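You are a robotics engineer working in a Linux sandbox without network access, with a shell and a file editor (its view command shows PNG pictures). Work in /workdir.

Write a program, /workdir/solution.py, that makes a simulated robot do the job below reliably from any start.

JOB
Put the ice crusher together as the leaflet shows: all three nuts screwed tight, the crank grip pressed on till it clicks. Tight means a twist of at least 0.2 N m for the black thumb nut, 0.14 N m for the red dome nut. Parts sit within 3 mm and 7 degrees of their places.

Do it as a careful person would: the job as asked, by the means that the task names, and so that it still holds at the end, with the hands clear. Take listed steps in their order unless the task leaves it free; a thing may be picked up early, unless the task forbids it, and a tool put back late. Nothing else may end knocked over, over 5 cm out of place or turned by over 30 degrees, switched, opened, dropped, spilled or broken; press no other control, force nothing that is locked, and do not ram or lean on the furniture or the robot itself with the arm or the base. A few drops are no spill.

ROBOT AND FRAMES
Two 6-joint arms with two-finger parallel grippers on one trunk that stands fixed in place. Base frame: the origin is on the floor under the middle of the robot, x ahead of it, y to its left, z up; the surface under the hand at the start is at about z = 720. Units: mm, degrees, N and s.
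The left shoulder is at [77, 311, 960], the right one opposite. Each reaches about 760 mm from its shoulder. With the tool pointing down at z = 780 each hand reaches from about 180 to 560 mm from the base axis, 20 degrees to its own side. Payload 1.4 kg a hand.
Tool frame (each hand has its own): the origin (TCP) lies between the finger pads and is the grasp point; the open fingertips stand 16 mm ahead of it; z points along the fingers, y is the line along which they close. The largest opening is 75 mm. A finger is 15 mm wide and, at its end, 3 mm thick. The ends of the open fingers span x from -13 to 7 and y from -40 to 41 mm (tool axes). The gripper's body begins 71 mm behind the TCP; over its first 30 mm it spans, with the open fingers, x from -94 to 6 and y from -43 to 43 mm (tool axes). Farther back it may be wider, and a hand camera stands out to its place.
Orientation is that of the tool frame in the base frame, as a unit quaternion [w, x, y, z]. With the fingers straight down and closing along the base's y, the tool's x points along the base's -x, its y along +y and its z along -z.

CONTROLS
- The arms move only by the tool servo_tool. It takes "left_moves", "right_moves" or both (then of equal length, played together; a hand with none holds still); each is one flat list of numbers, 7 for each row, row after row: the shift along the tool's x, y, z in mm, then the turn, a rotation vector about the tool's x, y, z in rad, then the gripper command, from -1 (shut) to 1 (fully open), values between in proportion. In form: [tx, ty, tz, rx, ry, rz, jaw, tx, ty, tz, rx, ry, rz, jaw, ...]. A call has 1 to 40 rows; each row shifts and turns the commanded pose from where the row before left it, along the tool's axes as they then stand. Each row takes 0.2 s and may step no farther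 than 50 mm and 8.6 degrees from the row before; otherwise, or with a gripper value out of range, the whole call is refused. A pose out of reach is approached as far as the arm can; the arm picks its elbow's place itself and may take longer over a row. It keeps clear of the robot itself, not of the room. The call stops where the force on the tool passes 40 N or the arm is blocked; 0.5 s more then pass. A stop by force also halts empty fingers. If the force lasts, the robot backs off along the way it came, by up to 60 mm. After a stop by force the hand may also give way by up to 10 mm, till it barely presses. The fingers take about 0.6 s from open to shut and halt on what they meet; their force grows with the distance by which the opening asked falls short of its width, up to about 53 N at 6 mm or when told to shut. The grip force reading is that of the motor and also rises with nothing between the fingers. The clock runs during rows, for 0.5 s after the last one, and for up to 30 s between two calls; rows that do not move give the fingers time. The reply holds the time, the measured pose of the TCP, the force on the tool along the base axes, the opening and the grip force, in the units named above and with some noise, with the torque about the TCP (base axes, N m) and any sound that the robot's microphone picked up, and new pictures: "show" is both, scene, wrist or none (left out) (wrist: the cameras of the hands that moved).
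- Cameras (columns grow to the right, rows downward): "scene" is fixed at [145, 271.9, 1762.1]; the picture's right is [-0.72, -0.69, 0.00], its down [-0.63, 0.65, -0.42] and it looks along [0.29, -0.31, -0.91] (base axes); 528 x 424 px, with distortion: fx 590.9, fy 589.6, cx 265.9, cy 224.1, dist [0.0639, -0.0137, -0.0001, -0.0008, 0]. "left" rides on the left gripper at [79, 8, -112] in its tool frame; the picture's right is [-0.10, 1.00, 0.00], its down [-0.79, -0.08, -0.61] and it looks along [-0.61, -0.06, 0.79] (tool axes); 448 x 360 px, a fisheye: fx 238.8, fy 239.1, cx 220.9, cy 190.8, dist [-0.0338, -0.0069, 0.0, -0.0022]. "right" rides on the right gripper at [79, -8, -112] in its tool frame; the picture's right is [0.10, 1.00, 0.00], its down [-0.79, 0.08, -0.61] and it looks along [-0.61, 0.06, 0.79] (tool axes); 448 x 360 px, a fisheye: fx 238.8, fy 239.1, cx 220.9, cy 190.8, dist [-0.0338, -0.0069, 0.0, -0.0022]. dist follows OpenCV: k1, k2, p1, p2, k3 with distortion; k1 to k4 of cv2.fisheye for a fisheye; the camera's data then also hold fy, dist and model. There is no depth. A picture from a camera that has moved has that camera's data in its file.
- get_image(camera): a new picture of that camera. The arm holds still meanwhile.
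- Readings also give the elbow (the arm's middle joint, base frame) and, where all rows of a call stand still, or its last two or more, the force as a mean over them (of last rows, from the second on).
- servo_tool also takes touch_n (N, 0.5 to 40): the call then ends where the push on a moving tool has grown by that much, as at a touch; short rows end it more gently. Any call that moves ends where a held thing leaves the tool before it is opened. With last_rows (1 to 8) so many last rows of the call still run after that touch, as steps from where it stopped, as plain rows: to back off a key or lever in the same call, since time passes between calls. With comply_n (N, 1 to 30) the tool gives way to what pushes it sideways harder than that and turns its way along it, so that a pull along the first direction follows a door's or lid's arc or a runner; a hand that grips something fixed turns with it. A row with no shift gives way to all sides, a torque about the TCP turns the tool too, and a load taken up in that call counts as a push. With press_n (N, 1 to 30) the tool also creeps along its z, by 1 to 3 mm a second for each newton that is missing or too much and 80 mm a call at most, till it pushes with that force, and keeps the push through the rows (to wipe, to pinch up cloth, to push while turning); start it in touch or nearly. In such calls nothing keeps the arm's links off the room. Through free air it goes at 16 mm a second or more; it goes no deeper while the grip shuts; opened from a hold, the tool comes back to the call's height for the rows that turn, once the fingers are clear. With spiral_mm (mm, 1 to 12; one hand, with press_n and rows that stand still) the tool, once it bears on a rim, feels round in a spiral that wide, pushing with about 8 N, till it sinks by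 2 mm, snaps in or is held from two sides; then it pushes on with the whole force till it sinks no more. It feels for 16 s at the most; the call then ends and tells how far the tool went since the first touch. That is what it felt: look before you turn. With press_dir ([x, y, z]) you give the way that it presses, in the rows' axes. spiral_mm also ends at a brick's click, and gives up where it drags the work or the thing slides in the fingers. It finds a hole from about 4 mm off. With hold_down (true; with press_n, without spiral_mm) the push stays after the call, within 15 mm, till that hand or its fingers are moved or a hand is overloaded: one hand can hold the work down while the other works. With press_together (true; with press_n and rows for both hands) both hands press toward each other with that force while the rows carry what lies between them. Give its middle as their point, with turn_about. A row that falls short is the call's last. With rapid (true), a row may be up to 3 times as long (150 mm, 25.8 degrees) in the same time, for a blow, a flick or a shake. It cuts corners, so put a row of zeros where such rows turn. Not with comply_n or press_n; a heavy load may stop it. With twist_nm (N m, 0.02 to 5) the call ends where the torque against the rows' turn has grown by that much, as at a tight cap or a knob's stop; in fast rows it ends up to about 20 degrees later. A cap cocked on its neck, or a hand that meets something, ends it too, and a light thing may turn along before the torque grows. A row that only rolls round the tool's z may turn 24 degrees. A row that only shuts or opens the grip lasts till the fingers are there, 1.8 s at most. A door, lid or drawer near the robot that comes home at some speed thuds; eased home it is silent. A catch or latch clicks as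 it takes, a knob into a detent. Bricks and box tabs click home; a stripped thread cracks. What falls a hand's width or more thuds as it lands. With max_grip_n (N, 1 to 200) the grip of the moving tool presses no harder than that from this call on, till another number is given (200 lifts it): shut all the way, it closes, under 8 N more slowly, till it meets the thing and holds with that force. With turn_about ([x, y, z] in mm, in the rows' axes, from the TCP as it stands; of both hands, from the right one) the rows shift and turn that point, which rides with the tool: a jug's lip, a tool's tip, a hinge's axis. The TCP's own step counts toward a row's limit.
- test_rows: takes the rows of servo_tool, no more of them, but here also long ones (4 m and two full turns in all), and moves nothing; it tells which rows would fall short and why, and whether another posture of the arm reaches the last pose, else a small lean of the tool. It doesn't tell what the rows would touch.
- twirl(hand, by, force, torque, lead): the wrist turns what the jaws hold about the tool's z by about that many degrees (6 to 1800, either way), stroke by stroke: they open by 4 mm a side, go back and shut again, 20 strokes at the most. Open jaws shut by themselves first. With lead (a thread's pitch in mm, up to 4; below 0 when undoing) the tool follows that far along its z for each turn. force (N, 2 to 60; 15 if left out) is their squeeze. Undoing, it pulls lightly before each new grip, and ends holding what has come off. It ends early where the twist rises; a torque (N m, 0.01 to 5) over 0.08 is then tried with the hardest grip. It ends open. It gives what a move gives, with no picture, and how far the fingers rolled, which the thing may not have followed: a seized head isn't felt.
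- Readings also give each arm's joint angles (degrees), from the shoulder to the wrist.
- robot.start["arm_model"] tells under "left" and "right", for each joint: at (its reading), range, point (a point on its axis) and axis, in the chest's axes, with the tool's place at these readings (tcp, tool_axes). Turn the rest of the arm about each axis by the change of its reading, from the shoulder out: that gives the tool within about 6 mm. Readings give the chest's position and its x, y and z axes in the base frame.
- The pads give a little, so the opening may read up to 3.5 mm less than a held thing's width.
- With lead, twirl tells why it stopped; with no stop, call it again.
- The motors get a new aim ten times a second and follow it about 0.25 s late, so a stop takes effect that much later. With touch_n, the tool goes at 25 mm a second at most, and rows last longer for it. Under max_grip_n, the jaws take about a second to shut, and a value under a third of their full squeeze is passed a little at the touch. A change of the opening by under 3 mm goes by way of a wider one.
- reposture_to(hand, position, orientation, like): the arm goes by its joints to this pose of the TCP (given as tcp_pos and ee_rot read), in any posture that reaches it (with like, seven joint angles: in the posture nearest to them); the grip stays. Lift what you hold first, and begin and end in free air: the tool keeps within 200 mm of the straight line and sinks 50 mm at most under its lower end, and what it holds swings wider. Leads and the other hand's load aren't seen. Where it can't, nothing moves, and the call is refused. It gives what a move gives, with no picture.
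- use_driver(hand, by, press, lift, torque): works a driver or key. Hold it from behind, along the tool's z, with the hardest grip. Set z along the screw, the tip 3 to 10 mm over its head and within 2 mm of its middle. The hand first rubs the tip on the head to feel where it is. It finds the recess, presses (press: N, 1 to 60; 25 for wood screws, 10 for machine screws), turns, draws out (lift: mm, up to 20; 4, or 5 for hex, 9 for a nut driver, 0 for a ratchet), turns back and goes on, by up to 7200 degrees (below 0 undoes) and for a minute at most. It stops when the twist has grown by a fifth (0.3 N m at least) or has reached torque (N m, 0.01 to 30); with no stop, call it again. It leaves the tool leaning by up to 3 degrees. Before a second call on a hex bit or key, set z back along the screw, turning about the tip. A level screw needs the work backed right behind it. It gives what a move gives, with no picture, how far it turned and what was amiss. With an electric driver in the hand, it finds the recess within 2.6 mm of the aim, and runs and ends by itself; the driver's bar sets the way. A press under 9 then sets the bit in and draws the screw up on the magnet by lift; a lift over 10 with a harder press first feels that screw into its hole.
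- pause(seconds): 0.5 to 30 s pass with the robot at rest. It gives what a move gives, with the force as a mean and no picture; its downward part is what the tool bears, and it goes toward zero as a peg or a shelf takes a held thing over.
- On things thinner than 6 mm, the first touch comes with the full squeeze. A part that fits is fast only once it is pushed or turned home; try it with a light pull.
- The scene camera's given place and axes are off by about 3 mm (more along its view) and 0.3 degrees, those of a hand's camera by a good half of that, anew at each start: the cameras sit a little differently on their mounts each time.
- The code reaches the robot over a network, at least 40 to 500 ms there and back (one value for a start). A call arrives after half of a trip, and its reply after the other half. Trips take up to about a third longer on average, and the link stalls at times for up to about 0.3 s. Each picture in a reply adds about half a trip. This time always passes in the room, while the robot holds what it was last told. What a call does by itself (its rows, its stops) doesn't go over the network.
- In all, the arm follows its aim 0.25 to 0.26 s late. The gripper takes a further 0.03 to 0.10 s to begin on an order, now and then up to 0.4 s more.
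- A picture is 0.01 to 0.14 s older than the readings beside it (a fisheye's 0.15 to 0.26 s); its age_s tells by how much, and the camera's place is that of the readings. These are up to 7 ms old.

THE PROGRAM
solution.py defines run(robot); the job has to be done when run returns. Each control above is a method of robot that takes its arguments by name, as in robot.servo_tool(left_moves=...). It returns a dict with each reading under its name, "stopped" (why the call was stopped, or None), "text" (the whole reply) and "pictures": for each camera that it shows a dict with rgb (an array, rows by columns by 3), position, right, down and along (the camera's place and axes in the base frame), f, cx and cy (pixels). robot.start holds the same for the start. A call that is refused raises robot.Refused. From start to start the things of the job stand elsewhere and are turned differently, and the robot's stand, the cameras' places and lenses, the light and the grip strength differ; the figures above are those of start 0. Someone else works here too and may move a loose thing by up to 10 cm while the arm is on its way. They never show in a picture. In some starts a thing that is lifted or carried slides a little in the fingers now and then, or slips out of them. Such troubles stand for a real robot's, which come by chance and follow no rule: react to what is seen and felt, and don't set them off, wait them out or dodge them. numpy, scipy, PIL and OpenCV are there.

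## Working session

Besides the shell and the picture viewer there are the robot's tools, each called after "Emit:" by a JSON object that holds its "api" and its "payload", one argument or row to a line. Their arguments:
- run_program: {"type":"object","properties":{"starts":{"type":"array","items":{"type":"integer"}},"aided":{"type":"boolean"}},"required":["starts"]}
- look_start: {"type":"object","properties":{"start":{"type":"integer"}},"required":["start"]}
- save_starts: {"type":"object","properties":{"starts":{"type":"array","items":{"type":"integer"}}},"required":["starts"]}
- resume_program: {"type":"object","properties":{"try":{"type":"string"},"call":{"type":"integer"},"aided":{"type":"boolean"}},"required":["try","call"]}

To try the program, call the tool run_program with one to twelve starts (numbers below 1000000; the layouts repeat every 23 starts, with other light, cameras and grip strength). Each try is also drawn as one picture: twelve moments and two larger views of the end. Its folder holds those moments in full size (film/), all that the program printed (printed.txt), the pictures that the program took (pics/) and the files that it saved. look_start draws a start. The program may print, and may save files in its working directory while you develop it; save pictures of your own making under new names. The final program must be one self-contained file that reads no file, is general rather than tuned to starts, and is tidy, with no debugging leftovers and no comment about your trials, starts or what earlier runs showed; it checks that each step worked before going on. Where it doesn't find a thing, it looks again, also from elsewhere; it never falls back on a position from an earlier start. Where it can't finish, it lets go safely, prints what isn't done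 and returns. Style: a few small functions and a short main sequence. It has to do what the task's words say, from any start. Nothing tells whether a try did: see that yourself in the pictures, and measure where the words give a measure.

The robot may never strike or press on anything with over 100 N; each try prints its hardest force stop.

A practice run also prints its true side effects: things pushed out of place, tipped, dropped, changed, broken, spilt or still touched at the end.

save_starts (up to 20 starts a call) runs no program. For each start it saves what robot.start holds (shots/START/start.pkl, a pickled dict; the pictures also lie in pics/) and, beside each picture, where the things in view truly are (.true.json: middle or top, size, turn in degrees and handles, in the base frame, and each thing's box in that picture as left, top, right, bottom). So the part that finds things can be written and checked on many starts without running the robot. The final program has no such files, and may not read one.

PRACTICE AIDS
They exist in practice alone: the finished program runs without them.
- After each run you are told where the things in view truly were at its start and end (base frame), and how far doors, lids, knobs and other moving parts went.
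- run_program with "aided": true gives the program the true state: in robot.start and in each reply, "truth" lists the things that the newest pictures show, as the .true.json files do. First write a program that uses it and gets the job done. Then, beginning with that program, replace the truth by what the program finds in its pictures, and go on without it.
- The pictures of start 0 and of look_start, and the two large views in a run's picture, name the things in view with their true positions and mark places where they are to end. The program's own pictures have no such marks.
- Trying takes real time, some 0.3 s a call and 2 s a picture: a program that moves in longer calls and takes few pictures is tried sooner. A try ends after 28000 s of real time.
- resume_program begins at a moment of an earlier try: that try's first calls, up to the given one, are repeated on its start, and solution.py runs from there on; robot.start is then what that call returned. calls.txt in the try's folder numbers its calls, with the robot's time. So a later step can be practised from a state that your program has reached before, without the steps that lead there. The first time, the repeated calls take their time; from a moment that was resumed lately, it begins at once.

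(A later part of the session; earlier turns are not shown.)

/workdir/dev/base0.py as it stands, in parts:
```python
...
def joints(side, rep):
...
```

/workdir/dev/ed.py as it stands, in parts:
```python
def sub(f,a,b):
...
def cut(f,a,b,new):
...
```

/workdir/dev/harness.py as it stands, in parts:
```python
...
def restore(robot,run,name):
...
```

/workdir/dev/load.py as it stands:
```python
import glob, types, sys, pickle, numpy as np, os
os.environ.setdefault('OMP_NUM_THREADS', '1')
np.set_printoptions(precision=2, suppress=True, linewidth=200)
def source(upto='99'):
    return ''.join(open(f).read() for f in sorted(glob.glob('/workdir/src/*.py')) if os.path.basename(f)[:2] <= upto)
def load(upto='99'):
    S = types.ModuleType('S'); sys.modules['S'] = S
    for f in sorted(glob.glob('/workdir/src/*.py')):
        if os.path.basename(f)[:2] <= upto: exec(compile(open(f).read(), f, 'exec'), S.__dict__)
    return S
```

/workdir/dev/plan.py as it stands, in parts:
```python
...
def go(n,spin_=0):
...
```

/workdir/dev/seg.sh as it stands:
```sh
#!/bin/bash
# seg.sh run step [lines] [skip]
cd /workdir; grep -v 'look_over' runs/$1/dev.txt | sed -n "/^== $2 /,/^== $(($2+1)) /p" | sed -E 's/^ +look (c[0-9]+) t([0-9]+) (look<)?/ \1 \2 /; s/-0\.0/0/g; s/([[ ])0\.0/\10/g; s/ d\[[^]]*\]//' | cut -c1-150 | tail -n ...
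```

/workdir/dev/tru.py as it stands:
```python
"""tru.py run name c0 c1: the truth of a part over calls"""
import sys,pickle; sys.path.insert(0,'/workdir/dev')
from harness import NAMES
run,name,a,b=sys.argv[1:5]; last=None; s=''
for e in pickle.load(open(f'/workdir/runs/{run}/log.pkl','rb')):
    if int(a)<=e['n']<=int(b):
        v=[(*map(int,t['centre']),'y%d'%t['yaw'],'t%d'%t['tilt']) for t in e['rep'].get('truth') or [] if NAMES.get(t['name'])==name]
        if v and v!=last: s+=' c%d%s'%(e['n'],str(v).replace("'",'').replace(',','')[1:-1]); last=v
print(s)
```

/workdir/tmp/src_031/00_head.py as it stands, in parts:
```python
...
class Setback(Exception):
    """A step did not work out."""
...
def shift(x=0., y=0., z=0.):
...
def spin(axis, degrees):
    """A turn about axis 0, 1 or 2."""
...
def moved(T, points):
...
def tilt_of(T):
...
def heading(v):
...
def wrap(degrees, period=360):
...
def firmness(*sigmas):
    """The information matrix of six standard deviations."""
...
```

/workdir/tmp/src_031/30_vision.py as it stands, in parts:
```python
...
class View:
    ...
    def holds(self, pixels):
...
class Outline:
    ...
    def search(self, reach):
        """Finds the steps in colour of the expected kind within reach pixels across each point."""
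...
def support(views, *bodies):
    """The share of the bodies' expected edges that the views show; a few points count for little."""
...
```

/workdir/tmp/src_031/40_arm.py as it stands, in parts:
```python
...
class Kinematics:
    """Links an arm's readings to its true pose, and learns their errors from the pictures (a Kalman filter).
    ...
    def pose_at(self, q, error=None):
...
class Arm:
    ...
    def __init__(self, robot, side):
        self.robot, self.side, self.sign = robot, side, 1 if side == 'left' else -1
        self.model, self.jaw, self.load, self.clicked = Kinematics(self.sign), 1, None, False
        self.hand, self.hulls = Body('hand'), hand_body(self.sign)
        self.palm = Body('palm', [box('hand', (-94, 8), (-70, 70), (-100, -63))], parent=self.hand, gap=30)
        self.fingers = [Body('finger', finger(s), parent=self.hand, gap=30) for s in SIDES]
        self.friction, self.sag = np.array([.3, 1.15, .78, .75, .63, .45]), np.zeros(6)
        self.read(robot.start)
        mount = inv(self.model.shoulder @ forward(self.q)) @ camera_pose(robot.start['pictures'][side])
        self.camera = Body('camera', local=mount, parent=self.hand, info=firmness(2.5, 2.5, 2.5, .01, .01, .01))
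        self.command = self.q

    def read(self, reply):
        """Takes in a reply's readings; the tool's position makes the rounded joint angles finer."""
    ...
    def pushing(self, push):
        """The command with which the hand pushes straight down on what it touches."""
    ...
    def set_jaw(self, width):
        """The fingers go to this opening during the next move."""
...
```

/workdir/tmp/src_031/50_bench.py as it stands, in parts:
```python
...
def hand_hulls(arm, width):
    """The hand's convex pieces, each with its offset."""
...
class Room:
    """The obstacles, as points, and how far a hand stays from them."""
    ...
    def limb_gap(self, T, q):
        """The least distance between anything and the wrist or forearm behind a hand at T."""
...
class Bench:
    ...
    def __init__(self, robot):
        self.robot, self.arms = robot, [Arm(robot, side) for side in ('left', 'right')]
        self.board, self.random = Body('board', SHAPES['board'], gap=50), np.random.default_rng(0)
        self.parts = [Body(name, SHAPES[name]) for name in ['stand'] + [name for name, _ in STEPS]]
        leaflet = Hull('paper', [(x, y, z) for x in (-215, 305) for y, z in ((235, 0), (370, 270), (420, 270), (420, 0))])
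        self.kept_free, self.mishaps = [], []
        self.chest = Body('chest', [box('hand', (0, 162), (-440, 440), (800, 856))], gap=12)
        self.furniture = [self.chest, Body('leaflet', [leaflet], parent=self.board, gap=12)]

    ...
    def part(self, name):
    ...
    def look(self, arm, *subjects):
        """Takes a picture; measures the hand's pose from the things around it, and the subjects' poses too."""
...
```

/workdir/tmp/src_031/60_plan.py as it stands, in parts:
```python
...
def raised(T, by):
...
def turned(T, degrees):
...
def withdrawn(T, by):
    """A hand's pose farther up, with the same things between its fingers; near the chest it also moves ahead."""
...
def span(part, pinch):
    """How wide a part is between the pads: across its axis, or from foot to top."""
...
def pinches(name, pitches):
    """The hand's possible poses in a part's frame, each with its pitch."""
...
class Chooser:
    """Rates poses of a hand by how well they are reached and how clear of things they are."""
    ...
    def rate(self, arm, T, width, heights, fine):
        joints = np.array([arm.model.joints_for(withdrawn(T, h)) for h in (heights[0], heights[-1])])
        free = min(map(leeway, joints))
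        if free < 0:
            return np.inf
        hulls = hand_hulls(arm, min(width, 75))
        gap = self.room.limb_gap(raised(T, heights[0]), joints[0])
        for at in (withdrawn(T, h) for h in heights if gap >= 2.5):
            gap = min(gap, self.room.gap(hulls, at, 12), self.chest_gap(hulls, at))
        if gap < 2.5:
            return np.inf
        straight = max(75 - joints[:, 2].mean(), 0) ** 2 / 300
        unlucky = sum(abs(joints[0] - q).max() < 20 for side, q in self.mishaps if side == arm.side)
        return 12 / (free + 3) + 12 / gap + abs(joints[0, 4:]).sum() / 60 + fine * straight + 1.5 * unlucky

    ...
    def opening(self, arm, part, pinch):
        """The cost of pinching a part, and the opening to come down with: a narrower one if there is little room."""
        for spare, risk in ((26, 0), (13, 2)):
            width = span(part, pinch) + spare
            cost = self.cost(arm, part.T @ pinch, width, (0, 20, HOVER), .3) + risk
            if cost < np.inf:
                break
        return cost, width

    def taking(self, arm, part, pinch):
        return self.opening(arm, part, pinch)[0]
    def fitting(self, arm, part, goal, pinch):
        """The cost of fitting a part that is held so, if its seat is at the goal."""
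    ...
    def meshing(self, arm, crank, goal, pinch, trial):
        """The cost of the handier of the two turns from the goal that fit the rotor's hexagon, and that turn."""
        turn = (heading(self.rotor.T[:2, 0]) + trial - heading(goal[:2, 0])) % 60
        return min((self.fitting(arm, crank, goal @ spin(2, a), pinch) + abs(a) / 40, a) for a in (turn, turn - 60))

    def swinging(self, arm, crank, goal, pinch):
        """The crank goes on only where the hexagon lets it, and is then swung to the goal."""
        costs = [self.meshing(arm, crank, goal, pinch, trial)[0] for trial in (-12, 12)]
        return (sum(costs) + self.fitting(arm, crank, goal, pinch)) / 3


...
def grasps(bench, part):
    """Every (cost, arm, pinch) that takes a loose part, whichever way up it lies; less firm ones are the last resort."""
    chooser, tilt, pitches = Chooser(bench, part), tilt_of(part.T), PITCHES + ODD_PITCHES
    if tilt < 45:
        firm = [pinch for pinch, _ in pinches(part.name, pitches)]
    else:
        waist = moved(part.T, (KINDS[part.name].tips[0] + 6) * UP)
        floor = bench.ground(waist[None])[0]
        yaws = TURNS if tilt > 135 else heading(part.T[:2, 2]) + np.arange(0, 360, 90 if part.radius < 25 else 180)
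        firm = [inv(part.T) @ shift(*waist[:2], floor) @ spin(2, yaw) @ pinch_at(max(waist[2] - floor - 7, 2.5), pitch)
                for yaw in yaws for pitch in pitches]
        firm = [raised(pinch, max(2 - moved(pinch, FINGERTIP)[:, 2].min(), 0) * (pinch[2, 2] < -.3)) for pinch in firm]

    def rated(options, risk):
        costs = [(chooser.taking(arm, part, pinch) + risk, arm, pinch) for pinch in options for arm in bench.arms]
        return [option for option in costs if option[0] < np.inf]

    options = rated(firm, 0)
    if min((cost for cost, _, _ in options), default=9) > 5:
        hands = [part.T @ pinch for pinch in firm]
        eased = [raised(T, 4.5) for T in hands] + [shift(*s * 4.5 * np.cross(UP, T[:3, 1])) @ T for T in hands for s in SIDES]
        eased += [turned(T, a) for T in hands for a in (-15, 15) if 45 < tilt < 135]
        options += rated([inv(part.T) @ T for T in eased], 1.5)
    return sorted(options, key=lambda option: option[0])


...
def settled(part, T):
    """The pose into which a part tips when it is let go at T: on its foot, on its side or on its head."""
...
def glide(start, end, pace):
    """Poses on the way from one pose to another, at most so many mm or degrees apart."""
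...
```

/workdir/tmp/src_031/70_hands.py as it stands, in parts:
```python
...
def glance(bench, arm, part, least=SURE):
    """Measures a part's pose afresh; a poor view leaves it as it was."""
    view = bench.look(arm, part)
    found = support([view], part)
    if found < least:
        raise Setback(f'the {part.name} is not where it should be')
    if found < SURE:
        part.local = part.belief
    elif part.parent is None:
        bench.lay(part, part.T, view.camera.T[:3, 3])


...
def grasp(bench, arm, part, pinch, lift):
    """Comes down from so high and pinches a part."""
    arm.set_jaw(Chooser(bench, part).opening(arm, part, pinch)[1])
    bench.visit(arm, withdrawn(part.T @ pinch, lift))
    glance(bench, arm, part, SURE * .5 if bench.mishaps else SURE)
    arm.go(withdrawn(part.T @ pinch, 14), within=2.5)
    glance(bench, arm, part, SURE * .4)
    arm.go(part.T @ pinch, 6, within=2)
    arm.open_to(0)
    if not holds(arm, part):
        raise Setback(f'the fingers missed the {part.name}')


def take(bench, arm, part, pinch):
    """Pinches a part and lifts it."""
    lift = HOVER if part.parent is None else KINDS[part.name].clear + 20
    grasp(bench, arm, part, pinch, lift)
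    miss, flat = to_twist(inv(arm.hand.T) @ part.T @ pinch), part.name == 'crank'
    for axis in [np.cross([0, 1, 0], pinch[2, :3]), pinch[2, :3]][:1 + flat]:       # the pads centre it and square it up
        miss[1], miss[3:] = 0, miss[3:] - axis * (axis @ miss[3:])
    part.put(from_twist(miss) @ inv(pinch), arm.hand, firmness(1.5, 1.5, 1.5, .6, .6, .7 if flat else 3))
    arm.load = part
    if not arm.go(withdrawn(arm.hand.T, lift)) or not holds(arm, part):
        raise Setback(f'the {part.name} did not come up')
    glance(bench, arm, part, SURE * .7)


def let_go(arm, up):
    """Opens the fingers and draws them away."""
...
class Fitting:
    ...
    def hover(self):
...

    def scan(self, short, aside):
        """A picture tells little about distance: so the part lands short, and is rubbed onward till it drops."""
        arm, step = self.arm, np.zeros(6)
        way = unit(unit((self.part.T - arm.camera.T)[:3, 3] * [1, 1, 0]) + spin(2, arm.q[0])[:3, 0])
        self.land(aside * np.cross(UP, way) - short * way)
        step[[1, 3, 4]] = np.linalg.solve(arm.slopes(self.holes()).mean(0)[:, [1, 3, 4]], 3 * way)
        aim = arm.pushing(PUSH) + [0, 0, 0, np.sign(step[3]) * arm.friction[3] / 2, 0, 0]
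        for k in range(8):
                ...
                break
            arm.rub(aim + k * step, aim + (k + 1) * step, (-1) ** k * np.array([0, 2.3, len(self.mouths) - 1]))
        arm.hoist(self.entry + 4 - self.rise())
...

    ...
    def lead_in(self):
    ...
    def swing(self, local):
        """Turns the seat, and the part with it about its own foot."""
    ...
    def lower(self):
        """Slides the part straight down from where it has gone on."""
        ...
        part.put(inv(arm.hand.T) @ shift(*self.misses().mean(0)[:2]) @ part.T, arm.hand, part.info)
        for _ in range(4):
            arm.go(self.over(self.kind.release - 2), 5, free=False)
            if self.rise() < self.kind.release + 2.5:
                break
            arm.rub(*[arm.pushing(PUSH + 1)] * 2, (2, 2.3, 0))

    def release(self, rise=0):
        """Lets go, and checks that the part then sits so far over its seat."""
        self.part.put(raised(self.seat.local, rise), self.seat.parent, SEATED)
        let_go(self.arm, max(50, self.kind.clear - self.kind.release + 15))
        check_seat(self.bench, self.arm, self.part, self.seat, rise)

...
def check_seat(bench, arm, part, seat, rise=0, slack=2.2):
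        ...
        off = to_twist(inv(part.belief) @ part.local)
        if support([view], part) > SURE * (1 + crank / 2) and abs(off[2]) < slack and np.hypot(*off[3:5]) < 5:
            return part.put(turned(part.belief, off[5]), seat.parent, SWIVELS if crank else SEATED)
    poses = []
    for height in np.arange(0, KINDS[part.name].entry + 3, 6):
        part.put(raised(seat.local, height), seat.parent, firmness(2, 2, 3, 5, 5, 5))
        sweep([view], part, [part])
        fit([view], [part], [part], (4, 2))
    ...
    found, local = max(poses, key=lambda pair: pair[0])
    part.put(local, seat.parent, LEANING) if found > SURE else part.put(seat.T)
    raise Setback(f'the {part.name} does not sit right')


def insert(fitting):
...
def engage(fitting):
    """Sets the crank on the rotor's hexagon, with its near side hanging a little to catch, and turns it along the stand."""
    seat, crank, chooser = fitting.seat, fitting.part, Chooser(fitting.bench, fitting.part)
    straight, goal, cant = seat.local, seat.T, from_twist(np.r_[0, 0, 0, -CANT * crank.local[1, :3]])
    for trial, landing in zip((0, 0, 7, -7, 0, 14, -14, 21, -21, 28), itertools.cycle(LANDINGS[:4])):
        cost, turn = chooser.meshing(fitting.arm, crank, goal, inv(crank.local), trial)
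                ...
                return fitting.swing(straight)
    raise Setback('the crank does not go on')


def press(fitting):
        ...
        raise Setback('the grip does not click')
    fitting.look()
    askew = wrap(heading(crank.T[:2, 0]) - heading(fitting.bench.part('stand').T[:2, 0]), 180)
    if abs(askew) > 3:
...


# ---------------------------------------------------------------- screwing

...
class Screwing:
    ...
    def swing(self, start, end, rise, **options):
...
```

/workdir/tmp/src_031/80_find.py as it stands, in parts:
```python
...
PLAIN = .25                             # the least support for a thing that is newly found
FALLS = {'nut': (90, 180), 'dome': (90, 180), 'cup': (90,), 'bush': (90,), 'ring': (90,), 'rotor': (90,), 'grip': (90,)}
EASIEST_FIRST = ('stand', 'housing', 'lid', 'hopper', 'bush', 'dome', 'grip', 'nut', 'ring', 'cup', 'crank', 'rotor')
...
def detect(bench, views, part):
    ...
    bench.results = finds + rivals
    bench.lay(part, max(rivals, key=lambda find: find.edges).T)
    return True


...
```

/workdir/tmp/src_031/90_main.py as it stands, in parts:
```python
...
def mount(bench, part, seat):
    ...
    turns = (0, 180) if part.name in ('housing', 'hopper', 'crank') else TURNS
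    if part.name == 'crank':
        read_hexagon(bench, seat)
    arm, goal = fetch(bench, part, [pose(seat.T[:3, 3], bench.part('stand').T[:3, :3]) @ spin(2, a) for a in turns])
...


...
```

View /workdir/tmp/m.png

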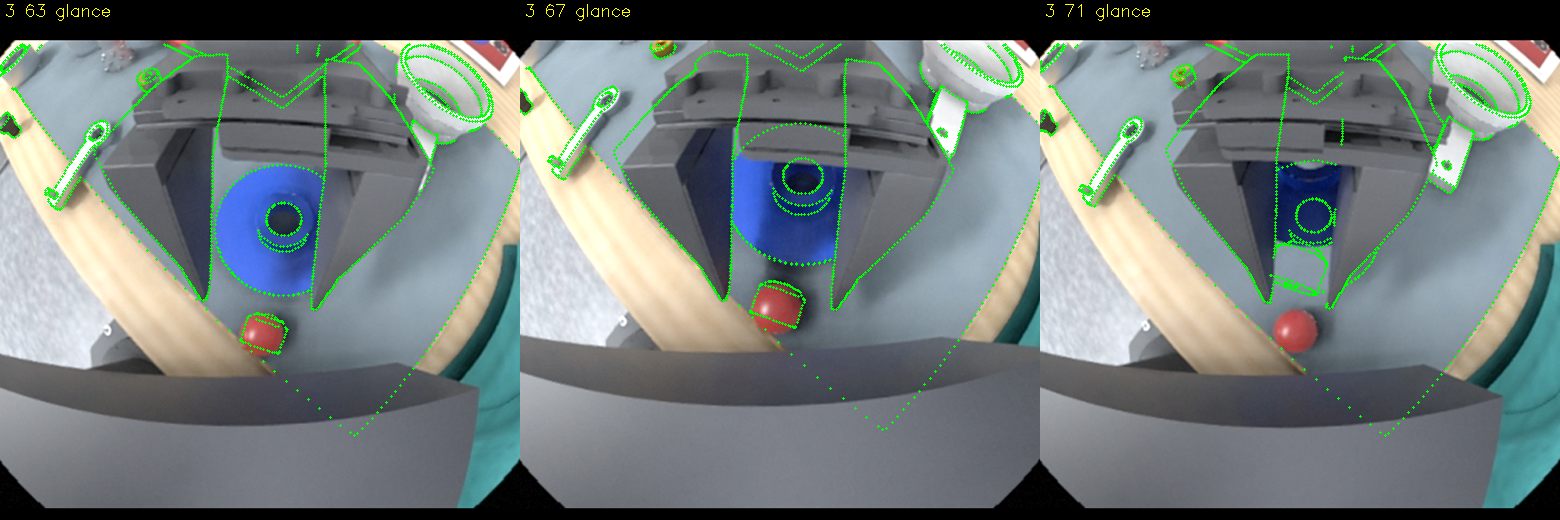

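```bash
cd /workdir; bash dev/seg.sh 031_start4 0 12 | cut -c1-140; python3 dev/tru.py 031_start4 rotor 44 62;  bash dev/seg.sh 031_start4 4 16 | cut -c1-120; bash dev/seg.sh 031_start22 1 50 | cut -c1-100 | grep -v glance; grep -h '  ! ' runs/031_start*/dev.txt | sed -E 's/c[0-9]+//; s/[0-9]+/N/g' | sort | uniq -c; cat tmp/s1.txt tmp/s2.txt
```

```text
== 0 cup c44 t134 cpu 85
 take rotor c44 t134 left pitch 15 at [465.3 169.1 729.0] q [-18.  37.  96.  29.   1.  -6.]
 c49 164 glance l rotor sup 0.61 err[-1.7 0.1 0] tilt 0/0
 c52 170 glance l rotor sup 0.53 err[-1.6 -0.1 0] tilt 0/0
Setback: the rotor did not come up.
 c60 183 glance l stand sup 0.58 err[-0.6 -0.1 -0.5] tilt 0/0
 search cup c60 t183
 detect cup True c69 t200 [283.7 192.5 729.0] tilt 0 best 0.71
 take crank c69 t200 left pitch 30 at [371.9 56.2 729.0] q [-40.  32. 127. -11.   3.  -9.]
 c72 217 glance l crank sup 0.84 err[-0.7 -0.9 0] tilt 0/0 yaw 0
 c74 220 glance l crank sup 0.86 err[-3.0 -0.5 0] tilt 0/0 yaw 1
 c78 226 glance l crank sup 0.81 err[-2.5 -0.7 1.0] tilt 0/0 yaw -0
 c44(467 169 778 y180 t0) c54(467 169 778 y-180 t0) c55(472 168 778 y-173 t0)
== 4 rotor c272 t687 cpu 205
 c277 696 glance r stand sup 0.53 err[-1.1 0.6 -0.4] tilt 0/0
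 search rotor c277 t696
 detect rotor True c288 t719 [465.5 185.3 729.0] tilt 0 best 0.58
 take rotor c288 t719 left pitch 30 at [465.5 185.3 729.0] q [-15.  26. 117.   4.  -8.  10.]
 c291 731 glance l rotor sup 0.64 err[-1.4 1.4 0] tilt 0/0
 c293 734 glance l rotor sup 0.62 err[-1.1 0.8 0] tilt 0/0
 c297 742 glance l rotor sup 0.52 err[-1.1 1.0 0] tilt 0/0
  width 17.1
 c300 748 approach l rotor sup 0.50 err[-2.5 0.8 1.1] tilt 1/1 st 0.49[-2.4 0.2]
  q [-35.  20.  69.  57.   1.  -6.]
 c304 754 hover l rotor sup 0.48 err[-1.6 0.8 1.1] tilt 0/0 st 0.52[-2.3 0.7]
   land c310 [-2.8 -0.7] rise -1.6 h inf
   scan c311 [-2.5 1.3] rise -6.6 h -5.2
   sunk c312 [-1.6 1.4] rise -15.2 h -14.0
   -> True (3, 0)
== 1 housing c70 t205 cpu 134
 take housing c70 t205 left pitch 30 at [362.3 204.4 729.4] q [-25.  16. 130.  23.  26. -68.]
  width 7.3
 c84 238 approach l housing sup 0.58 err[1.3 -0.1 -0.3] tilt 1/0 yaw 1 st 0.57[1.6 0.6]
  q [-33.  36.  65.  49.  -7.   9.]
 c90 247 hover l housing sup 0.57 err[1.7 -0.3 0.3] tilt 0/0 yaw 1 st 0.56[1.7 0.3]
   land c93 [-2.7 1.1 -2.5 1.3] rise 1.9 h inf
   scan c94 [-1.9 -0.1 -1.3 0.4] rise 0.9 h -0.4
   scan c95 [-1.1 -1.4 -1.2 -1.5] rise 0.2 h -0.6
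   scan c96 [1.7 1.2 2.5 1.9] rise 0.7 h -0.3
   scan c97 [3.5 1.2 2.8 0.6] rise 0.3 h -0.4
   scan c98 [5.1 2.8 5.8 3.5] rise 0.4 h -0.8
   -> False (3, 0)
 c105 279 hover l housing sup 0.59 err[1.3 0.9 -0.2] tilt 0/0 yaw 1 st 0.55[1.7 0.6]
   land c109 [-4.9 -0.2 -5.1 -0.3] rise 0.4 h -0.2
   scan c110 [-5.1 -0.1 -4.8 0.2] rise 0.2 h -0.3
   scan c111 [-4.0 0.1 -4.9 -0.6] rise 0 h -0.5
   scan c112 [-1.8 0.9 -1.0 1.5] rise 0.2 h -0.4
   scan c113 [-0.3 1.4 -1.1 0.7] rise -0.2 h -0.6
   scan c114 [2.1 2.7 2.6 3.0] rise -0.1 h -0.4
   scan c115 [4.1 2.4 3.0 1.5] rise 0 h -0.6
   scan c116 [6.9 3.2 8.1 4.2] rise 1.1 h 0.1
   -> False (5.5, 0)
 c120 317 hover l housing sup 0.58 err[1.9 0.1 -0.2] tilt 0/0 yaw 0 st 0.53[1.6 0.4]
   land c123 [-3.2 1.0 -3.5 0.8] rise 0.5 h -0.1
   scan c124 [-3.3 0.3 -2.7 0.7] rise -0.2 h -0.5
   scan c125 [0 -0.4 -1.0 -1.2] rise -0.8 h -0.9
   scan c126 [0 1.8 0.4 2.1] rise -3.9 h -4.4
   sunk c127 [-1.4 1.1 -0.9 1.4] rise -12.7 h -13.7
   -> True (3, 1.5)
   lowered 0.9
 c131 342 check_seat<release l housing sup 0.46 err[1.4 -0.4 -0.2] tilt 0/0 yaw 1 st 0.44[1.9 -0.3]
== 2 bush c131 t342 cpu 148
      1   ! follow  heard: snap
      6   ! follow  right hand out of reach, approached as far as the arm can: row N (row N: the arm would meet the robot's body
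      1   ! follow  right hand out of reach, approached as far as the arm can: row N (row N: the arm would meet the robot's body; 
      2   ! follow  the left forearm leant on something, up to N N
      4   ! follow  the right forearm leant on something, up to N N
      7   ! lean  heard: snap
      1   ! open_to  left hand out of reach, approached as far as the arm can: row N (row N: the arm can't take that pose from this
      3   ! open_to  right hand out of reach, approached as far as the arm can: row N (row N: the arm can't take that pose from thi
start3 | dome T0/90 flat 4/0.48 lean 0/0.00 ly 6/0.57 | crank T0/4 flat 80/0.66 lean 73/0.61 ly 0/0.00
start17 | dome T0/11 flat 9/0.57 lean 9/0.59 ly 2/0.33 | nut T0/0 flat 54/0.82 lean 0/0.00 ly 32/0.70
start1 | nut T0/0 flat 47/0.83 lean 0/0.00 ly 26/0.58 | nut T0/0 flat 38/0.74 lean 0/0.00 ly 32/0.68 | crank T1/8 flat 112/0.85 lean 120/0.81 ly 0/0.00
start0 | bush T0/80 flat -16/0.14 lean -12/0.18 ly -4/0.25 | nut T0/0 flat 42/0.71 lean 0/0.00 ly 24/0.60 | crank T14/17 flat 0/0.00 lean 115/0.77 ly 0/0.00
start5 | dome T0/0 flat 29/0.72 lean 0/0.00 ly 24/0.54 | nut T180/179 flat 44/0.72 lean 0/0.00 ly 12/0.42 | nut T0/0 flat 40/0.74 lean 0/0.00 ly 32/0.66 | ring T10/8 flat 0/0.00 lean 64/0.58 ly -23/0.21 | cup T12/12 flat 0/0.00 lean 23/0.50 ly -35/0.08
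start15 | nut T0/178 flat 29/0.63 lean 0/0.00 ly 22/0.58
```

```bash
cd /workdir; grep -B3 -A2 -E 'left forearm|open_to' runs/031_start*/dev.txt | sed -E 's/runs.031_start//; s/.dev.txt//; s/ d\[[^]]*\]//' | cut -c1-150 | head -50; python3 - <<'E'
import pickle,glob
for f in glob.glob('/workdir/runs/031_start*/log.pkl'):
  for e in pickle.load(open(f,'rb')):
    r=e['rep']
    if "can't take that pose" in r['text'] or 'left forearm' in r['text']: print(f[23:-8],e['n'],r.get('left_joint angles'),r.get('right_joint angles'),[l[50:330] or l for l in r['text'].split('\n') if 'out of reach' in l or 'leant' in l])
E
```

```text
14-   -> True (3, 0)
14-   lower c189 [1.5 0.4] rise -108.2 h -108.2
14-   lowered 0.8
14:  ! open_to c191 left hand out of reach, approached as far as the arm can: row 1 (row 1: the arm can't take that pose from this
14-  look c193 t488 check_seat<release l rotor sup 0.41 err[1.9 -4.1 -0.2] tilt 0/1 st 0.44[1.3 -4.1]
14-== 5 hopper c193 t488 cpu 165
--
15-   sunk c350 [-2.3 -1.5 -2.6 -1.2] rise -19.9 h -17.6
15-   -> True (3, 0)
15-   lowered 1.6
15:  ! open_to c352 right hand out of reach, approached as far as the arm can: row 1 (row 1: the arm can't take that pose from thi
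15-  look c354 t727 check_seat<release r hopper sup 0.67 err[-2.2 0.9 0.2] tilt 0/0 yaw -0 st 0.49[-3.3 1.0]
15-== 6 nut c354 t727 cpu 216
--
22-   -> True (3, 0)
22-   lower c219 [0.7 0.1] rise -108.7 h -108.3
22-   lowered 0.3
22:  ! open_to c221 right hand out of reach, approached as far as the arm can: row 1 (row 1: the arm can't take that pose from thi
22-  look c223 t533 check_seat<release r rotor sup 0.25 err[1.7 -0.3 0.3] tilt 0/1 st 0.31[0.9 -0.9]
22-== 5 hopper c223 t533 cpu 172
--
3-   sunk c235 [-2.4 0.3] rise -12.3 h -12.2
3-   -> True (3, 0)
3-   lowered 10.2
3:  ! open_to c237 right hand out of reach, approached as far as the arm can: row 1 (row 1: the arm can't take that pose from thi
3-  look c239 t561 check_seat<release r ring sup 0.53 err[-1.5 3.4 0.5] tilt 0/0 st 0.44[-2.1 3.4]
3-== 4 rotor c239 t561 cpu 226
--
4-  look c347 t857 check_seat<release r hopper sup 0.76 err[-0.8 -0.1 0.3] tilt 0/0 yaw 0 st 0.61[-1.7 -0.1]
4-== 6 nut c347 t857 cpu 228
4- take nut c347 t857 left pitch 117 at [213.6 41.5 732.5] q [-46.  50. 102.  45. -19. -44.]
4:  ! follow c350 the left forearm leant on something, up to 8 N
4-  look c352 t876 glance l nut sup 0.65 err[-1.7 -1.1 0.7] tilt 90/91
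4:  ! follow c353 the left forearm leant on something, up to 10 N
4-  look c357 t884 glance l nut sup 0.63 err[-1.3 -0.9 1.2] tilt 90/93
4-  look c361 t891 glance l nut sup 0.58 err[-1.9 -0.6 0.9] tilt 90/93
22 221 [-41.0, 6.8, 0.0, 93.0, 80.2, 89.1, -5.6] [37.1, 28.8, 0.0, 102.0, -0.6, 95.1, 4.0] ["arm can: row 1 (row 1: the arm can't take that pose from this posture; short by 0.0 mm and 4.0 degrees)"]
15 352 [-40.0, 6.1, 0.0, 93.2, 81.5, 91.5, -3.5] [36.5, 30.8, 0.0, 87.7, 24.0, 78.5, -9.4] ["arm can: row 1 (row 1: the arm can't take that pose from this posture; short by 0.0 mm and 3.0 degrees)"]
4 350 [44.2, 45.6, 0.0, 96.8, 55.4, 71.5, 41.3] [-41.5, 3.7, 0.0, 96.1, 78.0, 90.8, -4.3] ['the left forearm leant on something, up to 8 N']
4 351 [44.1, 45.5, 0.0, 96.8, 55.5, 71.5, 41.4] [-41.5, 3.7, 0.0, 96.1, 78.0, 90.8, -4.3] ['the left forearm leant on something, up to 5 N']
4 353 [44.9, 47.9, 0.0, 102.6, 47.4, 71.4, 43.7] [-41.5, 3.7, 0.0, 96.1, 78.0, 90.8, -4.3] ['the left forearm leant on something, up to 10 N']
14 191 [35.1, 29.4, 0.0, 94.2, 15.8, 94.9, 2.0] [-42.3, 3.5, 0.0, 95.9, 75.3, 89.5, -6.5] ["rm can: row 1 (row 1: the arm can't take that pose from this posture; short by 0.0 mm and 3.0 degrees)"]
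3 237 [-41.9, 4.6, 0.0, 95.2, 77.8, 89.2, -6.2] [-8.3, 12.5, 0.0, 124.1, 5.8, 93.7, 5.4] ["arm can: row 1 (row 1: the arm can't take that pose from this posture; short by 0.0 mm and 5.0 degrees)"]
```

```bash
cd /workdir; cat > tmp/lg.py <<'E'
import sys; sys.path.insert(0,'/workdir/dev')
from harness import *
from top import Fake
for run,ck,calls,k in (('031_start4',6,range(348,362),0),('031_start3',0,range(44,72),1)):
    b=restore(None,run,ck); arm=b.arms[k]; room=Room(b)
    for e in pickle.load(open(f'/workdir/runs/{run}/log.pkl','rb')):
        if e['n'] in calls and e['call']=='servo_tool':
            arm.read(e['rep']); T,q=arm.hand.T,arm.q
            wrist = T @ shift(-44, 0, -166.35) @ spin(2, -q[5]); bent = wrist @ spin(0, q[4]); forearm = bent @ shift(z=-74) @ spin(1, -q[3])
            steps = np.arange(0, -220, -30)[:, None]
            cores = np.vstack([moved(wrist, steps[:3] * [1, 0, 0]), moved(bent, steps[1:3] * UP), moved(forearm, steps * UP)])
            d,i=room.tree.query(cores); j=d.argmin()
            print(e['n'],'gap %.0f'%(d.min()-42),j,'in bent frame',moved(inv(bent),room.few[i[j]]).round(),room.few[i[j]].round(),[l[-20:] for l in e['rep']['text'].split('\n') if 'leant' in l])
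E
python3 tmp/lg.py
```

```text
348 gap 298 0 in bent frame [129.  38. 312.] [162. 440. 856.] []
350 gap -11 2 in bent frame [-55.  30.   4.] [401.  20. 888.] ['something, up to 8 N']
353 gap 3 2 in bent frame [-57.  41. -18.] [400.  29. 874.] ['omething, up to 10 N']
354 gap 1 2 in bent frame [-56.  41. -15.] [402.  24. 878.] []
355 gap 4 2 in bent frame [-55.  43. -15.] [400.  29. 874.] []
356 gap 3 2 in bent frame [-56.  42. -14.] [400.  29. 874.] []
358 gap 17 2 in bent frame [-67.  59.  -2.] [404.  29. 853.] []
359 gap 17 2 in bent frame [-59.  55. -21.] [400.  29. 874.] []
360 gap -9 2 in bent frame [-58.  32.  -5.] [401.  20. 902.] []
44 gap -6 2 in bent frame [-84.  26.   8.] [ 398. -420.  876.] []
49 gap 225 0 in bent frame [ 67. -56. 252.] [ 400. -415.  876.] []
52 gap 234 0 in bent frame [   4. -127.  245.] [ 510. -311.  876.] []
55 gap 262 0 in bent frame [  61. -103.  279.] [ 436. -230.  827.] []
58 gap 240 2 in bent frame [-69. -53. 277.] [ 510. -311.  876.] []
61 gap -4 2 in bent frame [-97.  -5.  -1.] [ 400. -415.  876.] []
64 gap 3 2 in bent frame [-104.   -6.    1.] [ 391. -419.  841.] []
65 gap 2 2 in bent frame [-104.   -6.    1.] [ 391. -419.  841.] ['something, up to 4 N']
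66 gap 2 2 in bent frame [-104.   -6.    1.] [ 391. -419.  841.] ['something, up to 4 N']
68 gap 3 2 in bent frame [-102.   -1.  -15.] [ 391. -419.  841.] ['something, up to 4 N']
69 gap 3 2 in bent frame [-102.   -1.  -16.] [ 391. -419.  841.] []
70 gap -9 2 in bent frame [-93.  -0.  -3.] [ 400. -415.  876.] ['something, up to 4 N']
```

```bash
cd /workdir; python3 dev/tru.py 031_start0 crank 438 500; python3 dev/ovm.py 031_start0:457,470,474,492 half=110 cols=4; cat tmp/s1.txt tmp/s2.txt | tail -n +4; cat dev/ed.py
```

```text
 c438(488 45 935 y79 t8) c471(492 44 935 y73 t8) c475(491 44 934 y73 t9) c476(491 45 934 y73 t9) c479(489 45 934 y73 t5) c481(490 45 934 y73 t6) c482(490 44 934 y73 t6)
start4 | nut T90/91 flat 9/0.39 lean 6/0.35 ly 32/0.62 | ring T11/11 flat 0/0.00 lean 62/0.63 ly 0/0.00
start0 | bush T0/80 flat -16/0.14 lean -12/0.18 ly -4/0.25 | nut T0/0 flat 42/0.71 lean 0/0.00 ly 24/0.60 | crank T14/17 flat 0/0.00 lean 115/0.77 ly 0/0.00
start5 | dome T0/0 flat 29/0.72 lean 0/0.00 ly 24/0.54 | nut T180/179 flat 44/0.72 lean 0/0.00 ly 12/0.42 | nut T0/0 flat 40/0.74 lean 0/0.00 ly 32/0.66 | ring T10/8 flat 0/0.00 lean 64/0.58 ly -23/0.21 | cup T12/12 flat 0/0.00 lean 23/0.50 ly -35/0.08
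start15 | nut T0/178 flat 29/0.63 lean 0/0.00 ly 22/0.58
start16 | crank T28/28 flat -6/0.27 lean 11/0.36 ly 0/0.00
def sub(f,a,b):
    f='/workdir/'+f if '/' in f else [p for p in __import__('glob').glob('/workdir/src/*.py') if f in p][0]
    s=open(f).read(); assert s.count(a)==1,(f,s.count(a),a); open(f,'w').write(s.replace(a,b))
def cut(f,a,b,new):
    f=[p for p in __import__('glob').glob('/workdir/src/*.py') if f in p][0]; s=open(f).read(); assert s.count(a)==1,(a,s.count(a)); i=s.index(a); j=s.index(b,i); open(f,'w').write(s[:i]+new+s[j:])
```

View /workdir/tmp/m.png

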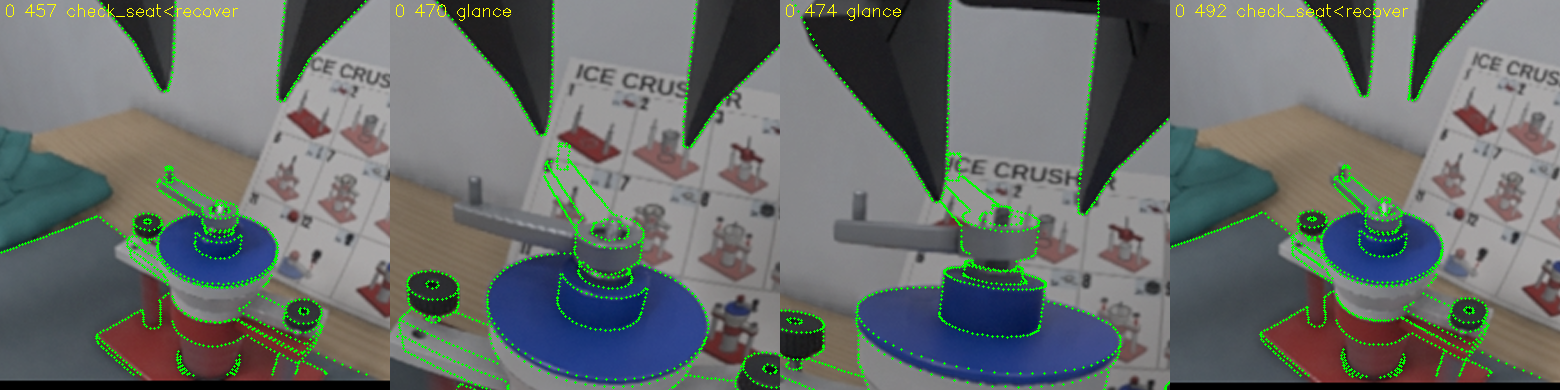

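```bash
cd /workdir; cat > tmp/e7.py <<'E'
import sys; sys.path.insert(0,'/workdir/dev')
from ed import *
# planning
sub('60_',"""        gap = self.room.limb_gap(raised(T, heights[0]), joints[0])
""","""        gap = min(self.room.limb_gap(arm.model.pose_at(q), q) for q in joints) - 3
""")
sub('60_',"""            if cost < np.inf:
                break
        return cost, width
""","""            if cost < np.inf:
                shut = self.room.gap(hand_hulls(arm, span(part, pinch)), part.T @ pinch, 3)
                return cost if shut > 1.5 else np.inf, width
        return cost, width
""")
sub('60_',"""        firm = [pinch for pinch, _ in pinches(part.name, pitches)]
""","""        frames = glide(part.T, settled(part, part.T), 14)[:1 + (tilt > 15)]
        firm = [inv(part.T) @ frame @ pinch for frame in frames for pinch, _ in pinches(part.name, pitches)]
""")
# hands
sub('70_',"""    arm.set_jaw(Chooser(bench, part).opening(arm, part, pinch)[1])
""","""    bench.handled, arm.pinch = part, pinch
    arm.set_jaw(Chooser(bench, part).opening(arm, part, pinch)[1])
""")
sub('70_',"""    arm.load = part
    if not arm.go(withdrawn(arm.hand.T, lift)) or not holds(arm, part):
        raise Setback(f'the {part.name} did not come up')
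    glance(bench, arm, part, SURE * .7)
""","""    arm.load, below = part, arm.hand.T
    lifted = arm.go(withdrawn(below, lift)) and holds(arm, part)
    if not lifted or support([bench.look(arm, part)], part) < SURE * .7:
        if holds(arm, part):
            arm.go(below, 6, free=False)
        part.put(part.T)
        let_go(arm, lift)
        raise Setback(f'the {part.name} did not come up')
""")
sub('70_',"""    def scan(self, short, aside):
""","""    def scan(self, short, aside, pace=3, sway=2.3):
""")
sub('70_',"[:, [1, 3, 4]], 3 * way)","[:, [1, 3, 4]], pace * way)")
sub('70_',"np.array([0, 2.3, len(self.mouths) - 1])","np.array([0, sway, len(self.mouths) - 1])")
sub('70_',"abs(off[2]) < slack and","abs(off[2]) < slack + 2.3 * crank and")
sub('70_',"""    for height in np.arange(0, KINDS[part.name].entry + 3, 6):
        part.put(raised(seat.local, height), seat.parent, firmness(2, 2, 3, 5, 5, 5))
""","""    for height, turn in itertools.product(np.arange(0, KINDS[part.name].entry + 3, 6), range(-45, 46, 15) if crank else [0]):
        part.put(raised(seat.local, height) @ spin(2, turn), seat.parent, firmness(2, 2, 3, 5, 5, 5))
""")
sub('70_',"""    part.put(local, seat.parent, LEANING) if found > SURE else part.put(seat.T)
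""","""    seat.local = shift(*seat.local[:3, 3]) @ spin(2, heading(local[:2, 0]))
    part.put(local, seat.parent, LEANING) if found > SURE else part.put(seat.T)
""")
cut('70_',"    for trial, landing in zip((0, 0, 7","    raise Setback('the crank does not go on')","""    for trial, aside in ((0, 0), (0, 1.5), (6, -1.5), (-6, 0), (0, -1.5), (11, 0), (-11, 1.5)):
        turn = chooser.meshing(arm, crank, goal, arm.pinch, trial)[1]
        fitting.swing(straight @ spin(2, turn) @ cant)
        fitting.lead_in()
        fitting.hover()
        if fitting.scan(6.5, aside, 2.1, 3):
            for local in straight @ spin(2, turn), straight:
                fitting.swing(local)
                fitting.lower()
            return arm.rub(*[arm.pushing(PUSH + 1)] * 2, (1, 1.2, 0))
""")
sub('70_',"""    seat, crank, chooser = fitting.seat, fitting.part, Chooser(fitting.bench, fitting.part)
""","""    arm, seat, crank, chooser = fitting.arm, fitting.seat, fitting.part, Chooser(fitting.bench, fitting.part)
""")
sub('60_',"min((self.fitting(arm, crank, goal @ spin(2, a), pinch) + abs(a) / 40, a) for a in (turn, turn - 60))",
 "min((min(self.fitting(arm, crank, goal @ spin(2, a), pinch), 999) + abs(a) / 40, a) for a in (turn, turn - 60))")
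sub('60_',"return (sum(costs) + self.fitting(arm, crank, goal, pinch)) / 3","return (sum(costs) + self.fitting(arm, crank, goal, pinch)) / 3 if max(costs) < 999 else np.inf")
cut('70_',"    fitting.look()\n    askew =","# ---------------------------------------------------------------- screwing","""    for _ in range(4):
        fitting.look()
        askew = wrap(heading(crank.T[:2, 0]) - heading(fitting.bench.part('stand').T[:2, 0]), 180)
        if abs(askew) < 2.5:
            break
        way = inv(fitting.seat.T) @ arm.hand.T
        crank.put(turned(crank.belief, -askew), crank.parent, SWIVELS)
        arm.go(fitting.seat.T @ way, 3, within=1.5, free=False)


""")
sub('40_',"self.model, self.jaw, self.load, self.clicked = Kinematics(self.sign), 1, None, False","self.model, self.jaw, self.load, self.pinch, self.clicked = Kinematics(self.sign), 1, None, None, False")
sub('50_',"self.kept_free, self.mishaps = [], []","self.kept_free, self.mishaps, self.handled = [], [], None")
sub('90_',"    if part.name == 'crank':\n        read_hexagon","    if part.name == 'crank' and part.parent is None:\n        read_hexagon")
sub('90_',"""    if part.parent is None:
        search(bench, part)
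""","""    for loose in dict.fromkeys([bench.handled, part]):
        if loose in bench.parts[1:] and loose.parent is None and (loose is bench.handled or loose not in bench.known):
            search(bench, loose)
""")
sub('80_',"""    bench.lay(part, max(rivals, key=lambda find: find.edges).T)
""","""    bench.lay(part, max(rivals, key=lambda find: find.edges - FALLEN * (tilt_of(find.T) > 45)).T)
""")
sub('80_',"FALLS = {","FALLEN = 5                              # by so many edge points a fallen pose must beat an upright one\nFALLS = {")
E
python3 tmp/e7.py; cat dev/plan.py; cat tmp/s1.txt tmp/s2.txt | grep -E 'start(14|8|19|22|2|6|7|9|12|13) '
```

```text
"""offline run of the planner over layouts"""
import sys; sys.path.insert(0,'/workdir/dev')
from top import *
def f1(v): return '['+' '.join('%.0f'%x for x in np.ravel(v))+']'
def fake_take(b,arm,p,G):
    print(' %s:%s%.0f J3 %.0f'%(p.name,arm.side[0],180-tilt_of(G),arm.model.joints_for(p.T@G)[2]),end=''); p.put(inv(G),arm.hand,FLAT); arm.load=p
def fake_down(b,arm,T):
    p=arm.load; arm.hand.put(T); b.lay(p,settled(p,p.T)); arm.load=None; print(' DOWN',f1(p.T[:3,3]),'tilt %.0f'%tilt_of(p.T),end='')
def fake_drag(b,st,berth):
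    a,G,T=choose_pull(b,st,berth); print(' DRAG',f1(st.T[:2,3]),'>',f1(T[:2,3]),'%.0f'%heading(T[:2,0]),a.side[0],round(180-tilt_of(G)),'z%.0f'%G[2,3],a.model.joints_for(st.T@G).round(),end=''); st.put(T,None,FLAT)
S.take,S.set_down,S.drag=fake_take,fake_down,fake_drag
def go(n,spin_=0):
    b=bench_of(n); t0=time.process_time(); print('==',n,end='')
    for p in b.parts:
        if p.name not in WINGED: p.put(pose(p.T[:3,3],b.board.T[:3,:3]),None,FLAT)
    for t in truth_of(n):
        if t['tilt']>45:
            p=min(b.parts,key=lambda p:np.linalg.norm(p.T[:2,3]-t['centre'][:2])); b.lay(p,shift(*t['centre'])@spin(2,spin_ or {4:177,14:-66}.get(n,0))@spin(1,t['tilt'])@shift(z=-7.5))
    for name,x in STEPS:
        seat=Body('seat',local=shift(x,0,KINDS[name].seat),parent=b.part(KINDS[name].base))
        p=min((p for p in b.parts if p.name==name and p.parent is None),key=lambda p:np.linalg.norm(p.T-seat.T))
        try:
            if name=='cup': S.prepare(b)
            turns=(0,180) if name in('housing','hopper','crank') else TURNS
            arm,goal=S.fetch(b,p,[pose(seat.T[:3,3],b.part('stand').T[:3,:3])@spin(2,a) for a in turns])
            print('/%.0f'%arm.model.joints_for(raised(goal,KINDS[name].entry)@inv(p.local))[2],end=''); arm.load=None
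            seat.local=seat.local@spin(2,heading((inv(seat.T)@goal)[:2,0]))
        except Setback as e: print(' !!',e,end='')
        p.put(seat.local,seat.parent,SEATED)
        if name in TIGHT:
            s=choose_strokes(b,p,shift(*seat.T[:3,3])); print(' (%s%.0f %.0f)'%(s[0].side[0],180-tilt_of(s[1]),s[2]-s[3]) if s else ' !!NOSTROKE',end='')
    print(' cpu %.0f'%(time.process_time()-t0))
if __name__=='__main__':
    for n in sys.argv[1:]: go(int(n))
start14 | nut T90/91 flat 18/0.58 lean 0/0.00 ly 26/0.71
start19 | nut T0/0 flat 51/0.83 lean 0/0.00 ly 30/0.61
```

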